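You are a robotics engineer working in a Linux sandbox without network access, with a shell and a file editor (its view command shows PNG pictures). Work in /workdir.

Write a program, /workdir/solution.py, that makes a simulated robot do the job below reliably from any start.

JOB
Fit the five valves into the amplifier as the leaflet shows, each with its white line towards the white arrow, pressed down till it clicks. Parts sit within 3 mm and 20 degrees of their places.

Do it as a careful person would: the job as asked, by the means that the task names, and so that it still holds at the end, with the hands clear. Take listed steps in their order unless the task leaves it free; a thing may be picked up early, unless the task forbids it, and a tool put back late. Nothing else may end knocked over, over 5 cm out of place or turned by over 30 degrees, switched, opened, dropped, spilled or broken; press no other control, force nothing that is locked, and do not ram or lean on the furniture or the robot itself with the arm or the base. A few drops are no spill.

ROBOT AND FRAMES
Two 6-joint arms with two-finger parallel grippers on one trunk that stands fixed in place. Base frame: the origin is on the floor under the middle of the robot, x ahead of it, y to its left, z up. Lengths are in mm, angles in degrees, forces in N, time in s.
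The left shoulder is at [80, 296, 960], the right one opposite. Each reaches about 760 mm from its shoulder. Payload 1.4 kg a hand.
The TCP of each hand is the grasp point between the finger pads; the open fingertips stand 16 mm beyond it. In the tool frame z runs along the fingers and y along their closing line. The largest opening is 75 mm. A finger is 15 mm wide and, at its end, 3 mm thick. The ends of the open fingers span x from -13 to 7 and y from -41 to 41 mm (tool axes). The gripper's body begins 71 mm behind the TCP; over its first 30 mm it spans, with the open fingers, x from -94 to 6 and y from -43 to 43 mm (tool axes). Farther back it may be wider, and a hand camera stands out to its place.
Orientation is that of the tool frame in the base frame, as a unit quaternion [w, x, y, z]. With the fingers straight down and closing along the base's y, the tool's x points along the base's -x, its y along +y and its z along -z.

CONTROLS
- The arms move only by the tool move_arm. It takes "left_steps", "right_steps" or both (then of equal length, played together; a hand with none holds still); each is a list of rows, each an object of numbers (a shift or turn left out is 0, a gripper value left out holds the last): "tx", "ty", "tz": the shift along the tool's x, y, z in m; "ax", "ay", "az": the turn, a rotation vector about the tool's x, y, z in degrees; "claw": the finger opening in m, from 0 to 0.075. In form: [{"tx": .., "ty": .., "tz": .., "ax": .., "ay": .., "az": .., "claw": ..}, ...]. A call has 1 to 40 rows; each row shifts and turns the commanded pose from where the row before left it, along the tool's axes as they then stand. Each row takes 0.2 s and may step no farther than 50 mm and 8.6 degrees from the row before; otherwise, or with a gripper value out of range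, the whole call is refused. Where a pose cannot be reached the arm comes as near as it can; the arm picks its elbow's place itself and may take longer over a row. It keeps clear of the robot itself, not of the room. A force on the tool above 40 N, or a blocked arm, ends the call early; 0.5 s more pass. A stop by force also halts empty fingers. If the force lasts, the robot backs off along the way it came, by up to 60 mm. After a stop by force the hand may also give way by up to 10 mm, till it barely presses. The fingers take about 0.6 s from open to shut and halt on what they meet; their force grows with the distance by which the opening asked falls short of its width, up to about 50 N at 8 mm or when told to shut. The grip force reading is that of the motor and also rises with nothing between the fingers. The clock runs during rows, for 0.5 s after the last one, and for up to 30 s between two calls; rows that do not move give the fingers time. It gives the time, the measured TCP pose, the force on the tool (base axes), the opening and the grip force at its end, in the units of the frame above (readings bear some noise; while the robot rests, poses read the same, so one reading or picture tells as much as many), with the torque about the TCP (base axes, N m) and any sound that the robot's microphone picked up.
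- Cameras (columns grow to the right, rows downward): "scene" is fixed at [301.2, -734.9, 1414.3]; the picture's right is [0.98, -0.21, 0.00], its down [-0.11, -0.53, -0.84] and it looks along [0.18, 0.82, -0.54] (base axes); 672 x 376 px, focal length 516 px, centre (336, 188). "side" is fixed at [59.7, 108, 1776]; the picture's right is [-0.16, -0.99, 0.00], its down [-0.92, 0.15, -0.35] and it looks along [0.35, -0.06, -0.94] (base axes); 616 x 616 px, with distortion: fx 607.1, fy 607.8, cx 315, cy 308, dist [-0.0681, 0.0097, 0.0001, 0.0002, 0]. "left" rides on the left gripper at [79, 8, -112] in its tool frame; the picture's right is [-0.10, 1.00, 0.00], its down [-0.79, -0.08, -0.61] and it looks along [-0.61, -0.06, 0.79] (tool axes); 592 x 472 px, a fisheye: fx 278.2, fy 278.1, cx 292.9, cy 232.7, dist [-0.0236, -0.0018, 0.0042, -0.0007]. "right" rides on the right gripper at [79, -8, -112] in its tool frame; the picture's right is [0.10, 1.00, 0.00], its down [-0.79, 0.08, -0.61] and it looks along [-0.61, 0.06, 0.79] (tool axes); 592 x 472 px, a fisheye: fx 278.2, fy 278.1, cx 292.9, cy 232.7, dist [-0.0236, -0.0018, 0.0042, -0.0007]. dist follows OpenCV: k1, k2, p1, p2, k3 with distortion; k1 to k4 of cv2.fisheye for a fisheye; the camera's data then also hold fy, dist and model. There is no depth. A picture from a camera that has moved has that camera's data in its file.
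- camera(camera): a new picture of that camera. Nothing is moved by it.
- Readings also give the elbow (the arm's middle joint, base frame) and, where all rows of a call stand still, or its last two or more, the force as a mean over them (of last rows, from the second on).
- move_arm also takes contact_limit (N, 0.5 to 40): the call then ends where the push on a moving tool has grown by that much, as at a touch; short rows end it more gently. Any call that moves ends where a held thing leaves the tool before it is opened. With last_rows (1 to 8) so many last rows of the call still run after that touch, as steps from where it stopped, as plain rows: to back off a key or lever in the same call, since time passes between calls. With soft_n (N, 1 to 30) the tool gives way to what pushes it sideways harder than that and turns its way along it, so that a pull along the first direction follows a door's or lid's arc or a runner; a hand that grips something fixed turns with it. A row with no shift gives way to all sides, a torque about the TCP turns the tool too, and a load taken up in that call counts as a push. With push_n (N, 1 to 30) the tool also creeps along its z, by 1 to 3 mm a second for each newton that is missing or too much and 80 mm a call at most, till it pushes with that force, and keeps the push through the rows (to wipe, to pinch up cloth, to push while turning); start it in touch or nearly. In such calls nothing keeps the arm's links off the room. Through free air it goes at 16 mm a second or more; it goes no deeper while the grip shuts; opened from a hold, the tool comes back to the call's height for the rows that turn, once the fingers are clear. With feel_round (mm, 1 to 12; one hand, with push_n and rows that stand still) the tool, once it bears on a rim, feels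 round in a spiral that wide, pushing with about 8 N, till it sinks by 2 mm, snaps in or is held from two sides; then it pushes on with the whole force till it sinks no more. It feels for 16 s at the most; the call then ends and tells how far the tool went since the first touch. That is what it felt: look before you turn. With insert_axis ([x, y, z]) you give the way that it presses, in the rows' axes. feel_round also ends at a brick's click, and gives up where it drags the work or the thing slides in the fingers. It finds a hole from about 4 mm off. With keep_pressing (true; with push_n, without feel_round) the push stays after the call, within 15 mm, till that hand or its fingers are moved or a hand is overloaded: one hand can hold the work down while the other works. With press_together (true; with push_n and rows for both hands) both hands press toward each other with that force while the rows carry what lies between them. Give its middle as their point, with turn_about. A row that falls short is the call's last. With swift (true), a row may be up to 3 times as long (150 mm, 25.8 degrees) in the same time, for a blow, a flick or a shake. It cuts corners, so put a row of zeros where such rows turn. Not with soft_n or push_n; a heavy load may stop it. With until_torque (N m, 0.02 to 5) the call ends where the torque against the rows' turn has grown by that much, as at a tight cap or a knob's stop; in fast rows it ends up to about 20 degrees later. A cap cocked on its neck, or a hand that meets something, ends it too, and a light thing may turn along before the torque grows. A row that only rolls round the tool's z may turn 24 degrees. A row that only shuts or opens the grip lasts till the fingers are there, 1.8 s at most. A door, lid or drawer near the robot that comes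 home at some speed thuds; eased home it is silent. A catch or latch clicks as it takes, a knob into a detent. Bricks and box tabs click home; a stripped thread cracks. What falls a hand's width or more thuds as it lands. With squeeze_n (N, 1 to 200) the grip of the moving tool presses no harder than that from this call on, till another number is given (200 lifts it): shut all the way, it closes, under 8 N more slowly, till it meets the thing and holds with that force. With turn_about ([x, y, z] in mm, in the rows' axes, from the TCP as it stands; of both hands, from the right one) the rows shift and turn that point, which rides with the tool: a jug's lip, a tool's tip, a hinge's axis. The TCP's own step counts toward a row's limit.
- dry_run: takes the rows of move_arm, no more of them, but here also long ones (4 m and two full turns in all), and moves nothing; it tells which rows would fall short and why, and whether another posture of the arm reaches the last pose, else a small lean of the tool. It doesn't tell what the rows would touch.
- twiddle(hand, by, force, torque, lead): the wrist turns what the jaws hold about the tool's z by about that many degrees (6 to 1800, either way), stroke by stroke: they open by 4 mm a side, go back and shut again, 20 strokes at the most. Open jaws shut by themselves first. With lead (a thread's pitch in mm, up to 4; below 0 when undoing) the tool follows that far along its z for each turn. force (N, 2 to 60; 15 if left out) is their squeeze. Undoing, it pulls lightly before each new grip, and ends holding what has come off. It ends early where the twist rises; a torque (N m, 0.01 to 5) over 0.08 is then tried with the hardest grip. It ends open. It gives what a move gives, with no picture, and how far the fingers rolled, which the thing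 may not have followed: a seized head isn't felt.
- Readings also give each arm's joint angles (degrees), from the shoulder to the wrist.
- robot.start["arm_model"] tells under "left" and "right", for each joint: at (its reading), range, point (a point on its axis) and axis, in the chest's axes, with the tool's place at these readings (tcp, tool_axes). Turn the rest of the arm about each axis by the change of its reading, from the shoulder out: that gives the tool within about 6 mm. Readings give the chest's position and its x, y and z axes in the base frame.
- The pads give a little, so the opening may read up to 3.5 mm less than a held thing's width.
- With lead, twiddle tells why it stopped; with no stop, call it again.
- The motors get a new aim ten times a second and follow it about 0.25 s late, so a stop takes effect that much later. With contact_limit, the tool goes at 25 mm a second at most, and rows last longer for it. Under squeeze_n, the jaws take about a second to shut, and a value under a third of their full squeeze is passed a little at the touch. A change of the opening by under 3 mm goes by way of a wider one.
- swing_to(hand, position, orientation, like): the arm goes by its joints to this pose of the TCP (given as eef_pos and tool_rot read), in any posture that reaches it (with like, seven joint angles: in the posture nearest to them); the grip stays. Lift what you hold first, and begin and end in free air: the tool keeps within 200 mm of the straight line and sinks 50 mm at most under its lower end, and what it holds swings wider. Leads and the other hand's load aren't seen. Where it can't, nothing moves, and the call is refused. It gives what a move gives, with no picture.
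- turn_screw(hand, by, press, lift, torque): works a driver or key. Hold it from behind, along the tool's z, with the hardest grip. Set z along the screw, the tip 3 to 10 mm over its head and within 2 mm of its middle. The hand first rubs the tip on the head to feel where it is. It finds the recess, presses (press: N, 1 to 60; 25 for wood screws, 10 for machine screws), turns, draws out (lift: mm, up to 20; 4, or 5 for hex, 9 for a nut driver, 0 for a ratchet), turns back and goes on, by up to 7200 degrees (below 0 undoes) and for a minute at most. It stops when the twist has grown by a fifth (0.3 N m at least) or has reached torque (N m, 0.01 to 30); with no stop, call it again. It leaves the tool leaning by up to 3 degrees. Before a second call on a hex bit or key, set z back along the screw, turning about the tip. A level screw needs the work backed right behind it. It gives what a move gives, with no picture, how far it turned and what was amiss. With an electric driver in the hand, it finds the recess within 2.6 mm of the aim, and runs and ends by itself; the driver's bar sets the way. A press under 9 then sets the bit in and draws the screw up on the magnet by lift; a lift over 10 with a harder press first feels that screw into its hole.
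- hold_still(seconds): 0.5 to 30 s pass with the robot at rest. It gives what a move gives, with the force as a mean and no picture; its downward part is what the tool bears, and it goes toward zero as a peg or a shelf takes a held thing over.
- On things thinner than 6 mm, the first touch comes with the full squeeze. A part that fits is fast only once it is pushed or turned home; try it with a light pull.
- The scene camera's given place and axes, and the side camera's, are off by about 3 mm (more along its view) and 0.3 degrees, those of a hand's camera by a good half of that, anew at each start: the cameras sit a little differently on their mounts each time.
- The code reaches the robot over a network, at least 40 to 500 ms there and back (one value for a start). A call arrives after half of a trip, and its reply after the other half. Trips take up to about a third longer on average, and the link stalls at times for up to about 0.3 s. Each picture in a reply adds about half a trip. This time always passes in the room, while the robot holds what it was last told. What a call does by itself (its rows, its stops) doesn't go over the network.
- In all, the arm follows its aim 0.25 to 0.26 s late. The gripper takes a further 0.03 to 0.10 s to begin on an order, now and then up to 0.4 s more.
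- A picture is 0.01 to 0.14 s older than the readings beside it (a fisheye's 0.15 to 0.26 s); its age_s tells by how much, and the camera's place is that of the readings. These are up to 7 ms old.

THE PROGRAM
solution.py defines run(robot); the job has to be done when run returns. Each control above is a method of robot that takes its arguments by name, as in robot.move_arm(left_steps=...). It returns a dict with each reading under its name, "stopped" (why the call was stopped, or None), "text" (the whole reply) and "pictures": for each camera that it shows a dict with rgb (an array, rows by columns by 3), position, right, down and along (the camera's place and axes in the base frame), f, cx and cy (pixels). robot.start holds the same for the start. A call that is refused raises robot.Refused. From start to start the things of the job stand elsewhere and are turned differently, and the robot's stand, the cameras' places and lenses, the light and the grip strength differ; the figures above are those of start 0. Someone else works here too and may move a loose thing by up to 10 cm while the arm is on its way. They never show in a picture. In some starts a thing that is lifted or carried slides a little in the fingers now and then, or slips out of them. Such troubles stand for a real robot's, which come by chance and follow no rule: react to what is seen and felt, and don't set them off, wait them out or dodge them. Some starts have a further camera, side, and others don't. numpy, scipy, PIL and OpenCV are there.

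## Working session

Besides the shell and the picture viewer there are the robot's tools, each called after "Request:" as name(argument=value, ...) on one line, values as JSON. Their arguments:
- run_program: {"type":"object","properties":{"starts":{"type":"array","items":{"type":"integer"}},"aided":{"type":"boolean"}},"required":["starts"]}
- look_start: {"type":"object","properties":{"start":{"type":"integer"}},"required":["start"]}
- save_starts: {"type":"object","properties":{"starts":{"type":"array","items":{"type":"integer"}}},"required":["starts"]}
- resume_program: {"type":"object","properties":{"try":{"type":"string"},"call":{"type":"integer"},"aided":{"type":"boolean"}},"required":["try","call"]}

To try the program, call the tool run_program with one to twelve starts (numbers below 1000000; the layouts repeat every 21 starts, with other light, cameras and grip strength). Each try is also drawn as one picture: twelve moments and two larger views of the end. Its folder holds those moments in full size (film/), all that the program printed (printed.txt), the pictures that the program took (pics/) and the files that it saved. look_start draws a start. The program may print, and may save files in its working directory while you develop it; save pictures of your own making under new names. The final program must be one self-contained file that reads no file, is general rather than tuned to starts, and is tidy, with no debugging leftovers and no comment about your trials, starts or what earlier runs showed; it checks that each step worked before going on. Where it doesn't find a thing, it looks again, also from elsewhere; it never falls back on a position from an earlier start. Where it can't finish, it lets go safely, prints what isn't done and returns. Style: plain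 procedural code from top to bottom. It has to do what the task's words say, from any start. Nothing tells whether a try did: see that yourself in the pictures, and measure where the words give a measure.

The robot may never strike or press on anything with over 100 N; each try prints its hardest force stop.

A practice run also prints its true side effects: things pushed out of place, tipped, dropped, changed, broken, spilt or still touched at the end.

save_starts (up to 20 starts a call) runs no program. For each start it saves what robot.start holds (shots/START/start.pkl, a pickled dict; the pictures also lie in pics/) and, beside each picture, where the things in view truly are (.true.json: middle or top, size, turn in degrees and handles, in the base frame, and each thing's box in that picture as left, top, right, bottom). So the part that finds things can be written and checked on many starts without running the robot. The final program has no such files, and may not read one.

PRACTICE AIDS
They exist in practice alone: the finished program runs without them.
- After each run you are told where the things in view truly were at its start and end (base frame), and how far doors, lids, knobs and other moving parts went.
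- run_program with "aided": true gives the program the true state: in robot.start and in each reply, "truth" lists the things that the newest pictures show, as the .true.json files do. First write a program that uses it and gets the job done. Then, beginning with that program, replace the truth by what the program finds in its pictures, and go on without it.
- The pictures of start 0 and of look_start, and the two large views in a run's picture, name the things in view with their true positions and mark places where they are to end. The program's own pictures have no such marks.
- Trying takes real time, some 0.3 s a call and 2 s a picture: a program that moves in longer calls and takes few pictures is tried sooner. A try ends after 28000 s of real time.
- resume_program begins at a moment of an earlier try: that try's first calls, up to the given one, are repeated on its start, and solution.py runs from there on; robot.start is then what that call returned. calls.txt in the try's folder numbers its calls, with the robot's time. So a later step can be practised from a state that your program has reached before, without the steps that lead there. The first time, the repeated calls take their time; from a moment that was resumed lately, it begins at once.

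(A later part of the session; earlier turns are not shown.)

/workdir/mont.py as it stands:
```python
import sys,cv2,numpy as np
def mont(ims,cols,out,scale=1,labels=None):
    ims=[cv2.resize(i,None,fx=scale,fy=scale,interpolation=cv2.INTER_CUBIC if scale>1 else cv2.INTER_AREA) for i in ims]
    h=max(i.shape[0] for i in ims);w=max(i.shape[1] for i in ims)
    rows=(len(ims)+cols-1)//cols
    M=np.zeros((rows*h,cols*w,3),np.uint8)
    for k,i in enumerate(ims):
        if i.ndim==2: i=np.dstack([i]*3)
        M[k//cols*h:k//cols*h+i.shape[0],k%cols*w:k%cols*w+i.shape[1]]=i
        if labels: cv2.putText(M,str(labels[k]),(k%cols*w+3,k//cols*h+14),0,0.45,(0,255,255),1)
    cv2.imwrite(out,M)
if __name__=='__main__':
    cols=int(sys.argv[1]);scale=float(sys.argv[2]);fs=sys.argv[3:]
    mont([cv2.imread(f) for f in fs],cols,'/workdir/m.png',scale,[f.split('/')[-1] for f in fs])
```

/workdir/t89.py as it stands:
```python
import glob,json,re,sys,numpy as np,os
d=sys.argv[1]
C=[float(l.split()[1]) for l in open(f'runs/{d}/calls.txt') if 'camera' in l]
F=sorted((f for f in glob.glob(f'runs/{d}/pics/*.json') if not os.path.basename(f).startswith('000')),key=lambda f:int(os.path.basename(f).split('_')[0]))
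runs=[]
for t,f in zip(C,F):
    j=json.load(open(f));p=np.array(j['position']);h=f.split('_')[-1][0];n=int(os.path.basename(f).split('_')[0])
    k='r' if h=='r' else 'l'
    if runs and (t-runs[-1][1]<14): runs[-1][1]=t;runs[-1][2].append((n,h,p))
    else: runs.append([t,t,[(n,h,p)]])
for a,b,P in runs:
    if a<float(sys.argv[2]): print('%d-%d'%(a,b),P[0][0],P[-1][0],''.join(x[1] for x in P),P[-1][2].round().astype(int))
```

```bash
cd /workdir && for d in runs/042_*; do [ -d $d ] && { echo "== $d"; python3 t89.py $(basename $d) 3000 | cut -c1-1500 | tail -12; }; done 2>&1 | head -c 26000
```

```text
== runs/042_start286
8-76 6 51 rrrlllllllr [ 188 -200 1056]
102-108 59 63 ll [300 119 997]
126-200 70 126 rrrrrrlrlrlrlrlrl [227 241 963]
217-361 132 234 rrrrrrrrlrlrlrlrlrlllllllllllll [453  49 882]
397-532 255 346 rrrrrrlrlrlrlrlrlrlllllllllll [453  47 881]
568-592 366 383 rrrrrr [ 398 -195  912]
608-669 388 432 lrlrlrlrlrlrllll [413  28 943]
686-711 437 455 rrrrrr [473  -5 879]
728-770 461 497 lrlrlrlrlrlrlrlr [ 394 -279  964]
== runs/042_start287
9-77 6 52 rrrlllllllr [ 188 -148 1054]
104-104 60 60 l [230 239 961]
121-217 67 137 rrrrrrlrlrlrlrllllll [321 405 901]
233-266 143 177 rlrlrlrlrlrlrlrl [415  23 944]
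280-319 183 211 lllllllll [288 -49 882]
356-382 232 250 rrrrrr [298   3 919]
396-498 255 324 lrlrlrlrlrlrlllllllllll [461  92 880]
536-579 343 370 rrrrrrrrr [ 413 -136  915]
595-674 376 430 lrlrlrlrlrllllllll [290 -62 889]
711-737 450 468 rrrrrr [ 295 -102  919]
751-786 473 502 lrlrlrlrlrlr [ 405 -225 1005]
== runs/042_start288
8-20 6 14 rrr [ 325 -121  986]
34-77 21 50 lllllllr [ 189 -199 1054]
103-268 58 178 llllllrlrlrlrlrlllllllrlrlrlrlrlllll [403   4 935]
286-312 184 202 rrrrrr [444 -25 908]
326-444 208 288 lrlrlrlrlrlrllllllllllllll [ 282 -138  868]
480-506 308 326 rrrrrr [ 304 -110  917]
520-579 331 372 lrlrlrlrlrlrllll [266 -20 940]
596-629 378 402 rrrrrrrr [503 -63 922]
647-681 408 436 lrlrlrlrlrlr [ 404 -251 1009]
== runs/042_start289
8-77 6 52 rrrlllllllr [ 188 -148 1056]
104-242 60 165 lllllllrlrlrlrlrlrllllllllrlrlrlrlr [ 416 -308  960]
256-285 175 191 lllll [301  14 928]
304-385 197 255 rrrrrrlrlrlrlrlrlrl [187 272 959]
402-433 261 285 rrrrrrrr [342  95 898]
449-536 291 355 lrlrlrlrlrlrlrllllllll [287 -64 884]
572-598 375 393 rrrrrr [297 -99 919]
612-646 398 426 lrlrlrlrlrlr [ 405 -229 1005]
== runs/042_start290
139-210 68 115 rrrrrrrlrlrlrlrlrl [402 208 958]
227-227 125 125 r [ 425 -127  948]
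243-289 131 157 llllllll [301 -85 856]
330-362 176 195 rrrrrr [ 300 -155  894]
377-390 201 210 lrlrlrl [340 124 960]
407-481 220 257 rllllllllll [287 -47 879]
524-556 277 295 rrrrrr [303 -96 917]
571-690 300 364 lrlrlrlrlrlllllllllll [375  -8 882]
733-787 383 410 rrrrrrrrr [ 404 -271  914]
804-909 416 473 lrlrlrlrlrlrllllllll [294 -24 884]
951-984 492 509 rrrrrr [302 -75 919]
1002-1042 515 538 lrlrlrlrlr [ 406 -275 1007]
== runs/042_start292
8-77 6 52 rrrlllllllr [ 192 -146 1055]
104-109 60 63 ll [380 157 991]
127-223 71 144 rrrrrrlrlrlrlrlrllllll [315 280 902]
239-260 150 171 rlrlrlrlrl [389 -20 950]
275-292 177 187 llll [176  71 942]
310-355 193 227 rrrrrrrrrrr [ 299 -125  878]
379-472 245 310 rrrrrrlrlrlrlrlrlrlll [288 425 960]
491-525 317 341 rrrrrrrr [ 412 -305  864]
550-576 358 376 rrrrrr [307 -78 916]
591-681 382 446 lrlrlrlrlrlrllllllllll [286  39 885]
718-743 466 484 rrrrrr [302 -40 913]
758-787 489 513 lrlrlrlrlr [ 406 -222 1002]
== runs/042_start293
113-120 61 65 ll [331 147 992]
138-197 72 114 rrrrrrlrlrlrlrlrl [452 220 960]
212-272 124 159 rlllllllll [388 -17 853]
311-370 180 217 rrrrrrlrlrlrlrl [368 154 927]
386-463 227 267 rlllllllllll [450  45 879]
502-534 286 307 rrrrrrr [ 310 -162  916]
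549-658 312 375 lrlrlrlrlrlllllllllll [451  45 880]
699-752 396 426 rrrrrrrrrr [ 458 -169  916]
770-898 431 504 lrlrlrlrlrlrlrllllllllllll [ 290 -113  881]
938-967 523 540 rrrrrr [293 -58 915]
984-1007 545 562 lrlrlrlrl [354 -14 931]
1022-1022 570 570 r [ 407 -268 1005]
== runs/042_start295
249-259 148 157 rlrlrlr [ 264 -167  964]
275-275 167 167 l [434  38 954]
290-308 173 183 llll [166  84 929]
328-328 189 189 r [418  30 945]
352-385 198 218 lllllll [290 -61 883]
425-465 239 264 rrrrrrrr [296  25 927]
479-590 269 334 lrlrlrlrlrlllllllllll [436  21 886]
629-668 353 377 rrrrrrrr [272 -38 919]
683-779 383 444 lrlrlrlrlrlrlllllllll [283 -73 882]
820-848 464 482 rrrrrr [285 -98 917]
864-886 487 505 lrlrlrlrl [333  20 935]
900-900 512 512 r [ 397 -230 1007]
== runs/042_start296
164-182 87 102 rlrlrlrlr [ 465 -208  961]
199-199 113 113 l [462 106 962]
214-247 119 139 llllll [418 479 910]
263-275 145 155 rlrlrlr [ 372 -181  964]
290-339 164 191 llllllll [522 319 889]
353-390 196 220 rlrlrlrlrl [444  -9 949]
407-453 228 252 llllllll [350   8 894]
495-526 271 289 rrrrrr [348 -86 906]
542-586 295 323 lrlrlrlrlrlr [ 446 -124  965]
601-669 331 365 lllllllllll [470  79 884]
711-766 384 411 rrrrrrrrr [ 505 -149  924]
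785-824 417 441 lrlrlrlrlr [ 448 -162 1007]
== runs/042_start299
137-230 72 140 rrrrrrrlrlrlrlrlrlrlrl [251 244 964]
248-276 146 164 rrrrrr [273 141 896]
291-304 170 183 lrlrlrlrl [335 110 964]
319-330 193 199 rl [240 141 941]
349-377 205 223 rrrrrr [232  -9 920]
391-488 229 294 lrlrlrlrlrlrlrlllllllll [ 284 -114  874]
525-552 312 330 rrrrrr [ 298 -152  918]
567-661 335 393 lrlrlrlrlrlrllllllll [467 -33 881]
704-704 415 415 r [ 262 -163  920]
723-770 420 447 lllllllll [461  43 856]
809-858 465 492 rrrrrrrrr [ 469 -157  919]
876-919 498 530 lrlrlrlrlrlrlr [ 406 -247 1010]
== runs/042_start300
147-163 86 104 rlrlrlrlrlr [ 523 -233  959]
178-178 115 115 l [442  41 941]
192-218 121 140 llllll [308 413 890]
232-301 146 195 rlrlrlrlrlrlllllll [350 473 884]
317-409 201 285 rlrlrlrlrlrlrlrlrlrlrlrlrlrlrlrlrlrlrlrlrlrl [449  20 948]
426-465 293 317 llllllll [473  48 920]
495-538 336 361 llllllll [483  20 826]
574-601 380 398 rrrrrr [313 -83 922]
615-662 403 441 lrlrlrlrlrlrlrlr [ 448 -128  982]
677-725 448 478 llllllllll [343  -7 885]
763-794 498 518 rrrrrrr [343 -47 918]
809-843 524 548 lrlrlrlrlr [ 448 -186  997]
== runs/042_start312
7-69 6 50 rrrlllllllr [ 288 -195 1053]
92-92 58 58 l [322 214 945]
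109-213 65 143 rrrrrrlrlrlrlrllllllll [363 -32 869]
247-386 163 270 rrrrrrlrlrlrlrlrlrlrlrlrlrlrllllllllll [353 -80 861]
419-472 289 323 rrrrrrrrrrr [ 448 -350  878]
496-651 340 444 rrrrrrrrrlrlrlrlrlrlrllllllllllll [358 -51 882]
683-707 459 477 rrrrrr [ 450 -192  902]
722-816 482 550 lrlrlrlrlrlrlllllllllll [485  72 880]
851-894 569 596 rrrrrrrrr [ 527 -172  907]
910-943 601 629 lrlrlrlrlrlr [ 499 -282  992]
```

```bash
cd /workdir && cat t90.py; ls runs/042_start300 runs/042_start300/film; awk '$2>310 && $2<425' runs/042_start300/calls.txt | grep -v camera | cut -c1-170 | head -70; echo ....; for s in 286 288 289 296 300 312; do echo == $s; grep -B3 swing runs/042_start$s/calls.txt | cut -c1-150; done
```

```text
import glob,sys,cv2,numpy as np
from mont import mont
d=sys.argv[1];ims=[];lab=[]
have=sorted(int(f.split('/')[-1].split('_')[0]) for f in glob.glob(f'runs/{d}/pics/*.png'))
for n in map(int,sys.argv[2:]):
    n=min(have,key=lambda k:abs(k-n));f=glob.glob(f'runs/{d}/pics/{n:03d}_*.png')[0]
    im=cv2.imread(f)[::-1,::-1][190:420,150:450];im=(255*(im/255.)**.75).astype(np.uint8);ims.append(cv2.resize(im,None,fx=1.1,fy=1.1,interpolation=cv2.INTER_CUBIC));lab.append(f.split('/')[-1][:-4])
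mont(ims,4,'m.png',labels=lab)
runs/042_start300:
calls.txt
film
film.png
pics
printed.txt
solution.py

runs/042_start300/film:
00_0s.png
01_35s.png
02_56s.png
03_106s.png
04_157s.png
05_218s.png
06_275s.png
07_384s.png
08_527s.png
09_688s.png
10_764s.png
11_860s.png
165 310.6 s move_arm
166 316.9 s move_arm
170 320.8 s move_arm
171 322.3 s move_arm
174 325.3 s move_arm
175 326.8 s move_arm
178 329.9 s move_arm
181 333.1 s move_arm
184 336.0 s move_arm
185 337.5 s move_arm
188 340.4 s move_arm
189 341.9 s move_arm
192 345.1 s move_arm
195 348.4 s move_arm
198 351.9 s move_arm
201 355.0 s move_arm
204 358.2 s move_arm
207 361.5 s move_arm
210 364.8 s move_arm
211 366.3 s move_arm
214 369.3 s move_arm
215 370.8 s move_arm
218 374.3 s move_arm
221 377.8 s move_arm
224 381.1 s move_arm
227 384.1 s move_arm
228 385.6 s move_arm
231 389.0 s move_arm
234 391.9 s move_arm
235 393.4 s move_arm
236 394.9 s move_arm
237 396.4 s move_arm
238 397.9 s move_arm
239 399.4 s move_arm
242 402.9 s move_arm
243 404.4 s move_arm
244 406.5 s move_arm
245 409.6 s move_arm
247 412.1 s move_arm
248 412.9 s swing_to
249 418.4 s move_arm
250 419.4 s move_arm
251 420.3 s swing_to
....
== 286
446 770.2 s move_arm
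447 770.3 s camera
448 772.2 s move_arm
449 773.0 s swing_to
450 778.7 s move_arm
451 780.3 s move_arm
452 781.1 s swing_to
== 288
201 359.7 s move_arm
202 359.8 s camera
203 362.2 s move_arm
204 363.1 s swing_to
205 367.3 s move_arm
206 368.1 s move_arm
207 368.9 s swing_to
== 289
280 486.4 s move_arm
281 486.5 s camera
282 488.9 s move_arm
283 489.7 s swing_to
284 494.1 s move_arm
285 494.9 s move_arm
286 495.7 s swing_to
== 296
182 390.2 s move_arm
183 390.8 s camera
184 393.1 s move_arm
185 394.3 s swing_to
186 398.1 s move_arm
187 399.3 s move_arm
188 400.5 s swing_to
--
278 585.8 s move_arm
279 586.3 s camera
280 589.2 s move_arm
281 590.4 s swing_to
282 595.8 s move_arm
283 596.9 s move_arm
284 598.0 s swing_to
== 300
245 409.6 s move_arm
246 409.9 s camera
247 412.1 s move_arm
248 412.9 s swing_to
249 418.4 s move_arm
250 419.4 s move_arm
251 420.3 s swing_to
--
392 662.1 s move_arm
393 662.3 s camera
394 665.1 s move_arm
395 666.1 s swing_to
396 671.4 s move_arm
397 672.3 s move_arm
398 673.2 s swing_to
--
495 843.1 s move_arm
496 843.2 s camera
497 845.1 s move_arm
498 846.0 s swing_to
499 851.7 s move_arm
500 853.6 s move_arm
501 854.5 s swing_to
== 312
354 584.7 s move_arm
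355 584.8 s camera
356 587.2 s move_arm
357 588.0 s swing_to
358 593.2 s move_arm
359 593.9 s move_arm
360 594.7 s swing_to
--
460 753.8 s move_arm
461 753.8 s camera
462 756.4 s move_arm
463 757.2 s swing_to
464 762.4 s move_arm
465 763.2 s move_arm
466 764.0 s swing_to
--
574 943.3 s move_arm
575 943.4 s camera
576 945.2 s move_arm
577 946.0 s swing_to
578 951.8 s move_arm
579 953.3 s move_arm
580 954.1 s swing_to
```

```bash
cd /workdir && grep -n "swing_to" -B32 -A14 solution.py | head -150
```

```text
258-
259-def glide(arm, p, R, pace=8, tries=1):
260-    """Go straight to a pose nearby; further tries take out what the readings show to be left."""
261-    for _ in range(tries):
262-        if not follow(arm, np.array(straight(arm, true_pose(arm), (p, R), pace))):
263-            return False
264-        if np.linalg.norm(true_pose(arm)[0] - p) < 0.6:
265-            break
266-    return True
267-
268-
269-def rise(arm, height, pace=8):
270-    p, R = true_pose(arm)
271-    return glide(arm, p + height * UP, R, pace)
272-
273-
274-def travel(arm, p, R):
275-    """Go up, across and down to a pose, no higher than what stands in between asks for."""
276-    start, things = true_pose(arm), obstacles(stray=0 if arm["load"] else 80)
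277-    for level in np.arange(max(start[0][2], p[2]), 1100, 15).tolist() + [1100]:
278-        top, over = (np.r_[start[0][:2], level], start[1]), (np.r_[p[:2], level], R)
279-        a, b = within_reach(arm, *top), within_reach(arm, *over)
280-        across = np.linspace(a, b, 2 + int(np.max(np.abs(b - a) / (3.5, 3.5, 3.5, 6, 6, 6))))
281-        points = np.vstack([hand_points(arm, reading(arm, "gripper_width")), load_points(arm)])
282-        if all(clearance(points, *true_pose(arm, q), things) > 20 for q in across):
283-            break
284-    if not follow(arm, np.array(straight(arm, start, top, 20)), rest=0):
285-        return False
286-    if arm["adrift"]:
287-        # After a stop the robot's aim is known only roughly; a swing sets it anew.
288-        x, y, z, w = Rotation.from_matrix(arm["aim"][1]).as_quat().tolist()
289-        try:
290:            JOB["readings"] = JOB["robot"].swing_to(hand=arm["hand"], position=arm["aim"][0].tolist(),
291-                                                    orientation=[w, x, y, z])
292-            arm["adrift"] = False
293-        except JOB["robot"].Refused:
294-            pass
295-    return follow(arm, np.array([*across[1:], *straight(arm, over, (p, R), 15)]))
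296-
297-
298-def park(arm):
299-    side = SIDE[arm["hand"]]
300-    p = np.array([330.0, 440 * side, 1030])
301-    return np.linalg.norm(true_pose(arm)[0] - p) < 50 or travel(arm, p, tool(25 * side, 25))
302-
303-
304-def set_opening(arm, width):
```

```bash
cd /workdir && python3 t90.py 042_start300 201 202 210 211 222 223 234 235 246 247 258 259 270 271 284 285
```

```text
(no output)
```

View /workdir/m.png

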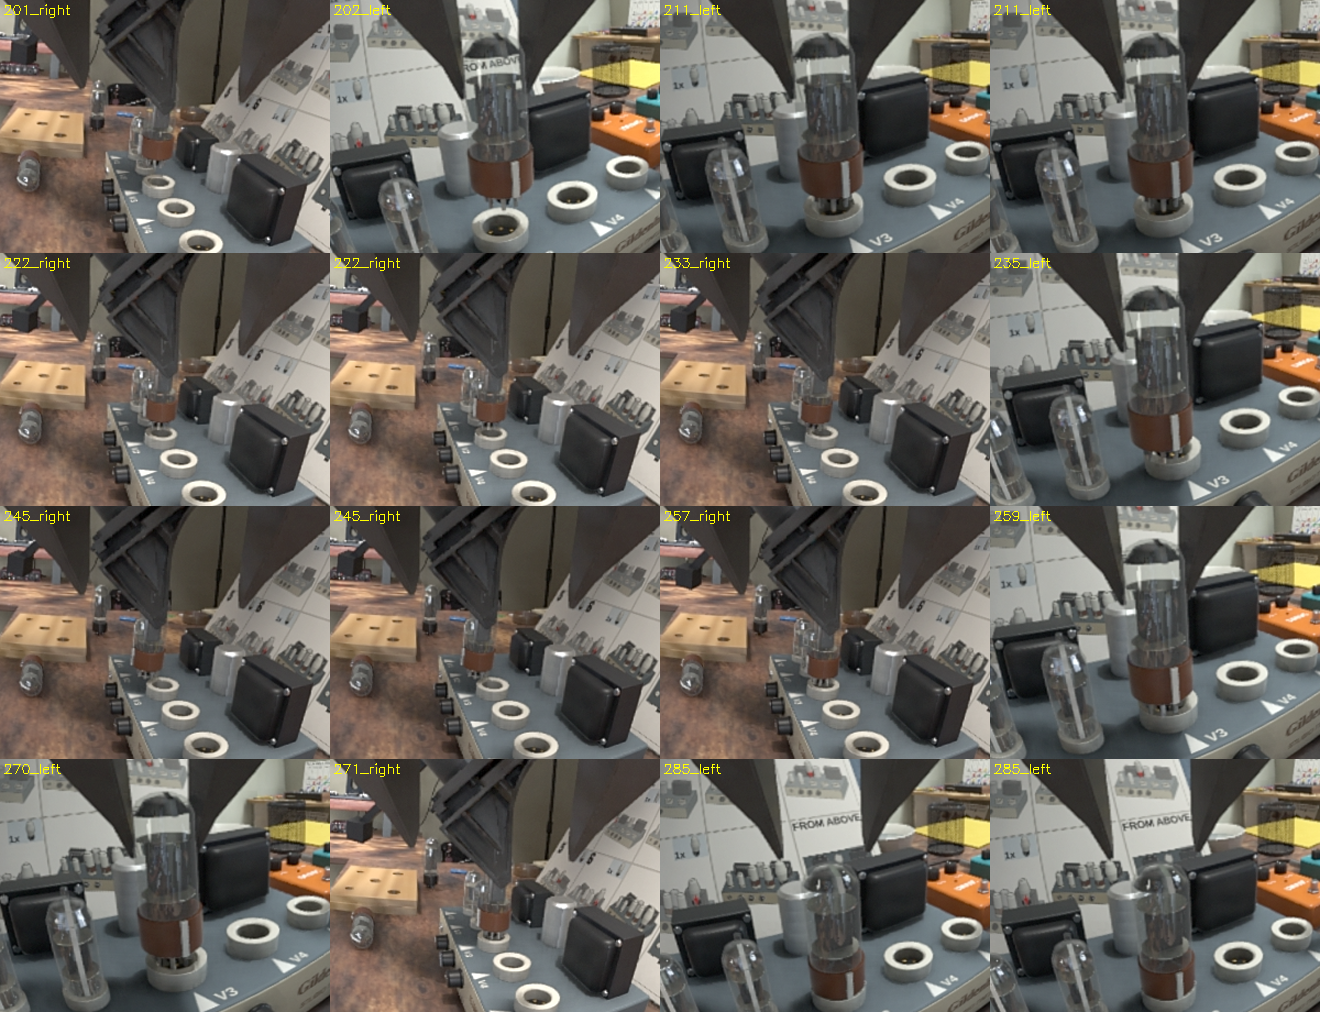

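View /workdir/runs/042_start300/film.png

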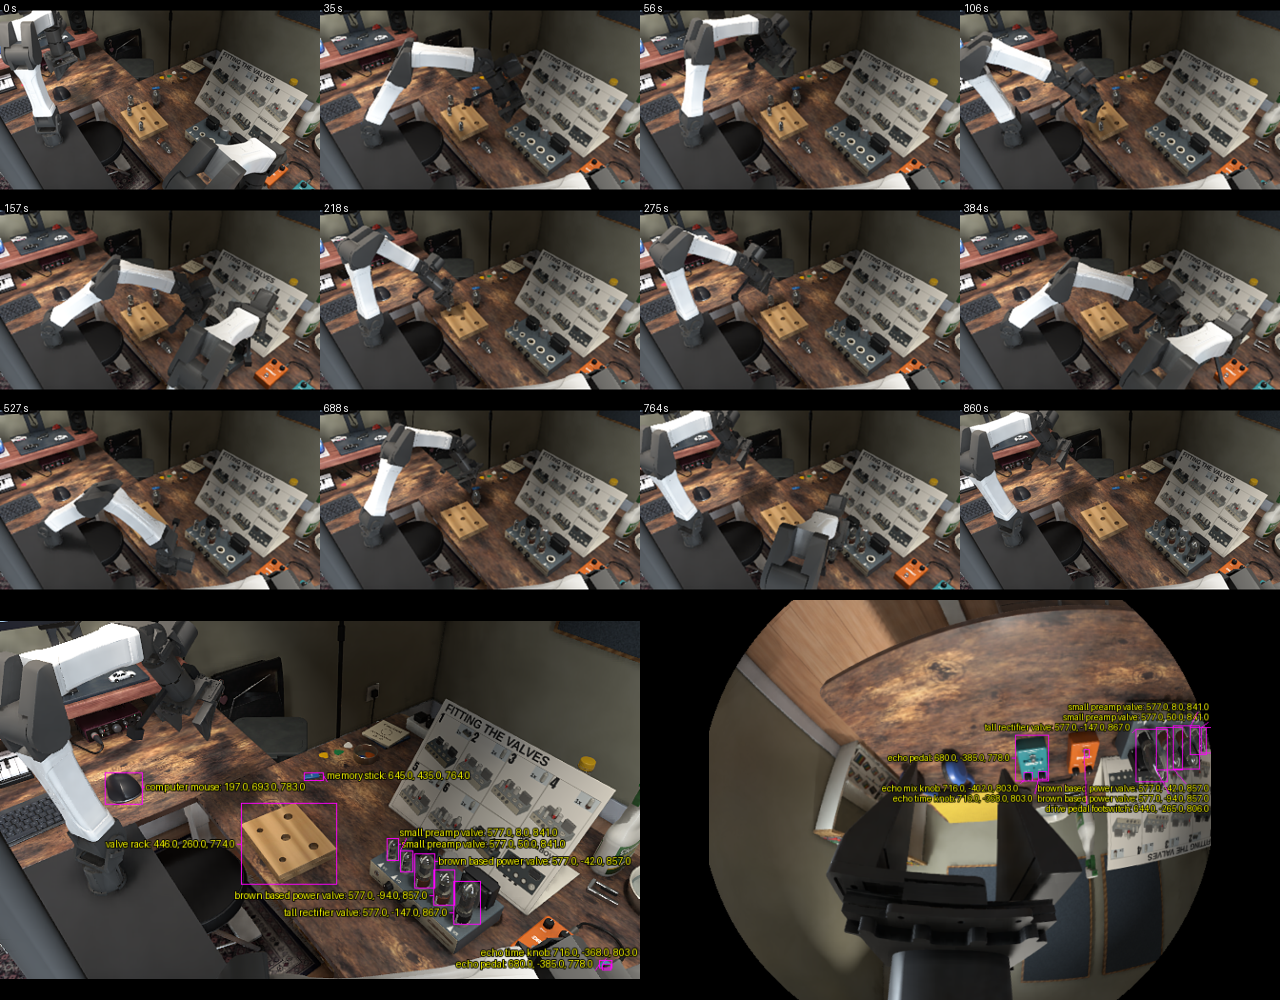

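```bash
cd /workdir && ls runs/042_start312/pics | grep png | awk -F_ '$1>=183 && $1<=245' | tr '\n' ' '; python3 t90.py 042_start312 187 188 194 195 201 202 208 209 215 216 222 223 229 230 236 238
```

```text
186_left.png 187_right.png 188_left.png 192_right.png 193_left.png 196_right.png 197_left.png 200_right.png 201_left.png 203_right.png 204_left.png 206_right.png 207_left.png 211_right.png 212_left.png 215_right.png 216_left.png 219_right.png 220_left.png 222_right.png 223_left.png 233_right.png 239_left.png 242_left.png 245_left.png 
```

View /workdir/m.png

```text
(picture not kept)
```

View /workdir/runs/042_start312/film.png

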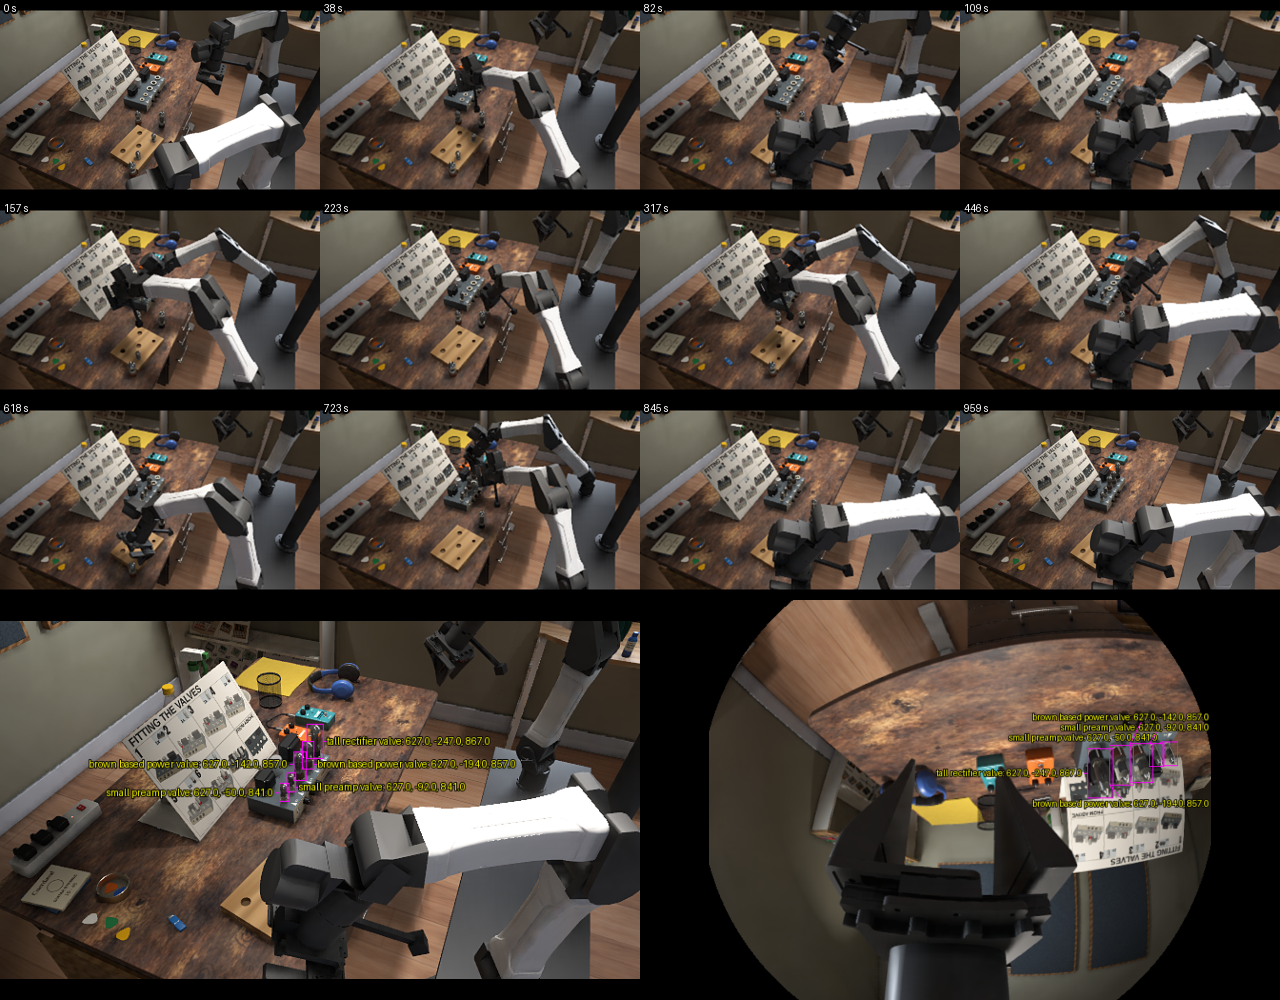

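```bash
cd /workdir && python3 -m py_compile solution.py && echo compiles; for d in runs/042_*; do cmp -s $d/solution.py solution.py && echo -n "same " || echo -n "DIFF "; done; echo; grep -nE "open\(|imread|imwrite|pickle|truth|np\.load|np\.save|start [0-9]|debug" solution.py; grep -n "print(" solution.py; sed -n 1,25p solution.py
```

```text
compiles
same same same same same same same same same same same same 
1523:        print("Not done: the amplifier's sockets were not found, so no valve is fitted.")
1528:            print("Not done: no valve is fitted in", ", ".join(f"V{i + 1}" for i in range(index, len(ORDER))))
1531:        print("All five valves have clicked home.")
"""Fit five valves into the amplifier, in the leaflet's order, white lines towards the arrows.

Lengths are in mm and angles in degrees, in the robot's base frame. All seeing is done with the
two hand cameras, by fitting outline models of the amplifier and the valves to their pictures.
"""
from itertools import product

import cv2
import numpy as np
from scipy.optimize import least_squares
from scipy.spatial.transform import Rotation

UP = np.array([0.0, 0.0, 1.0])
CAMERA = np.array([79.0, 0.0, -112.0])  # a hand's camera in its tool frame
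SQUEEZE = 8  # fingers are told to shut only this far beyond a valve's width, so as not to flick one that slips
TABLE, RACK_TOP, RACK_SEAT, CHASSIS = 760.0, 788.0, 781.0, 812.8

# The sockets V1 to V5: the valve that the leaflet shows in each, and its place along the row.
ORDER = ["small", "small", "power", "power", "rectifier"]
SOCKET_Y = [100.0, 58.0, 8.0, -44.0, -97.0]
RING = {"small": (820.0, 11.5, 7.07), "power": (824.2, 16.1, 10.6), "rectifier": (824.2, 16.1, 10.6)}

# Each valve from its pins up. Outlines are (height, radius) along the glass, the getter dome, the base and the
# plates; rims are the circles of dome, mica discs and base. line is the white line on the side (from, to, radius,
# half width), stripe its continuation over the top, and plain the evidence at which it counts as seen. tint is the
```

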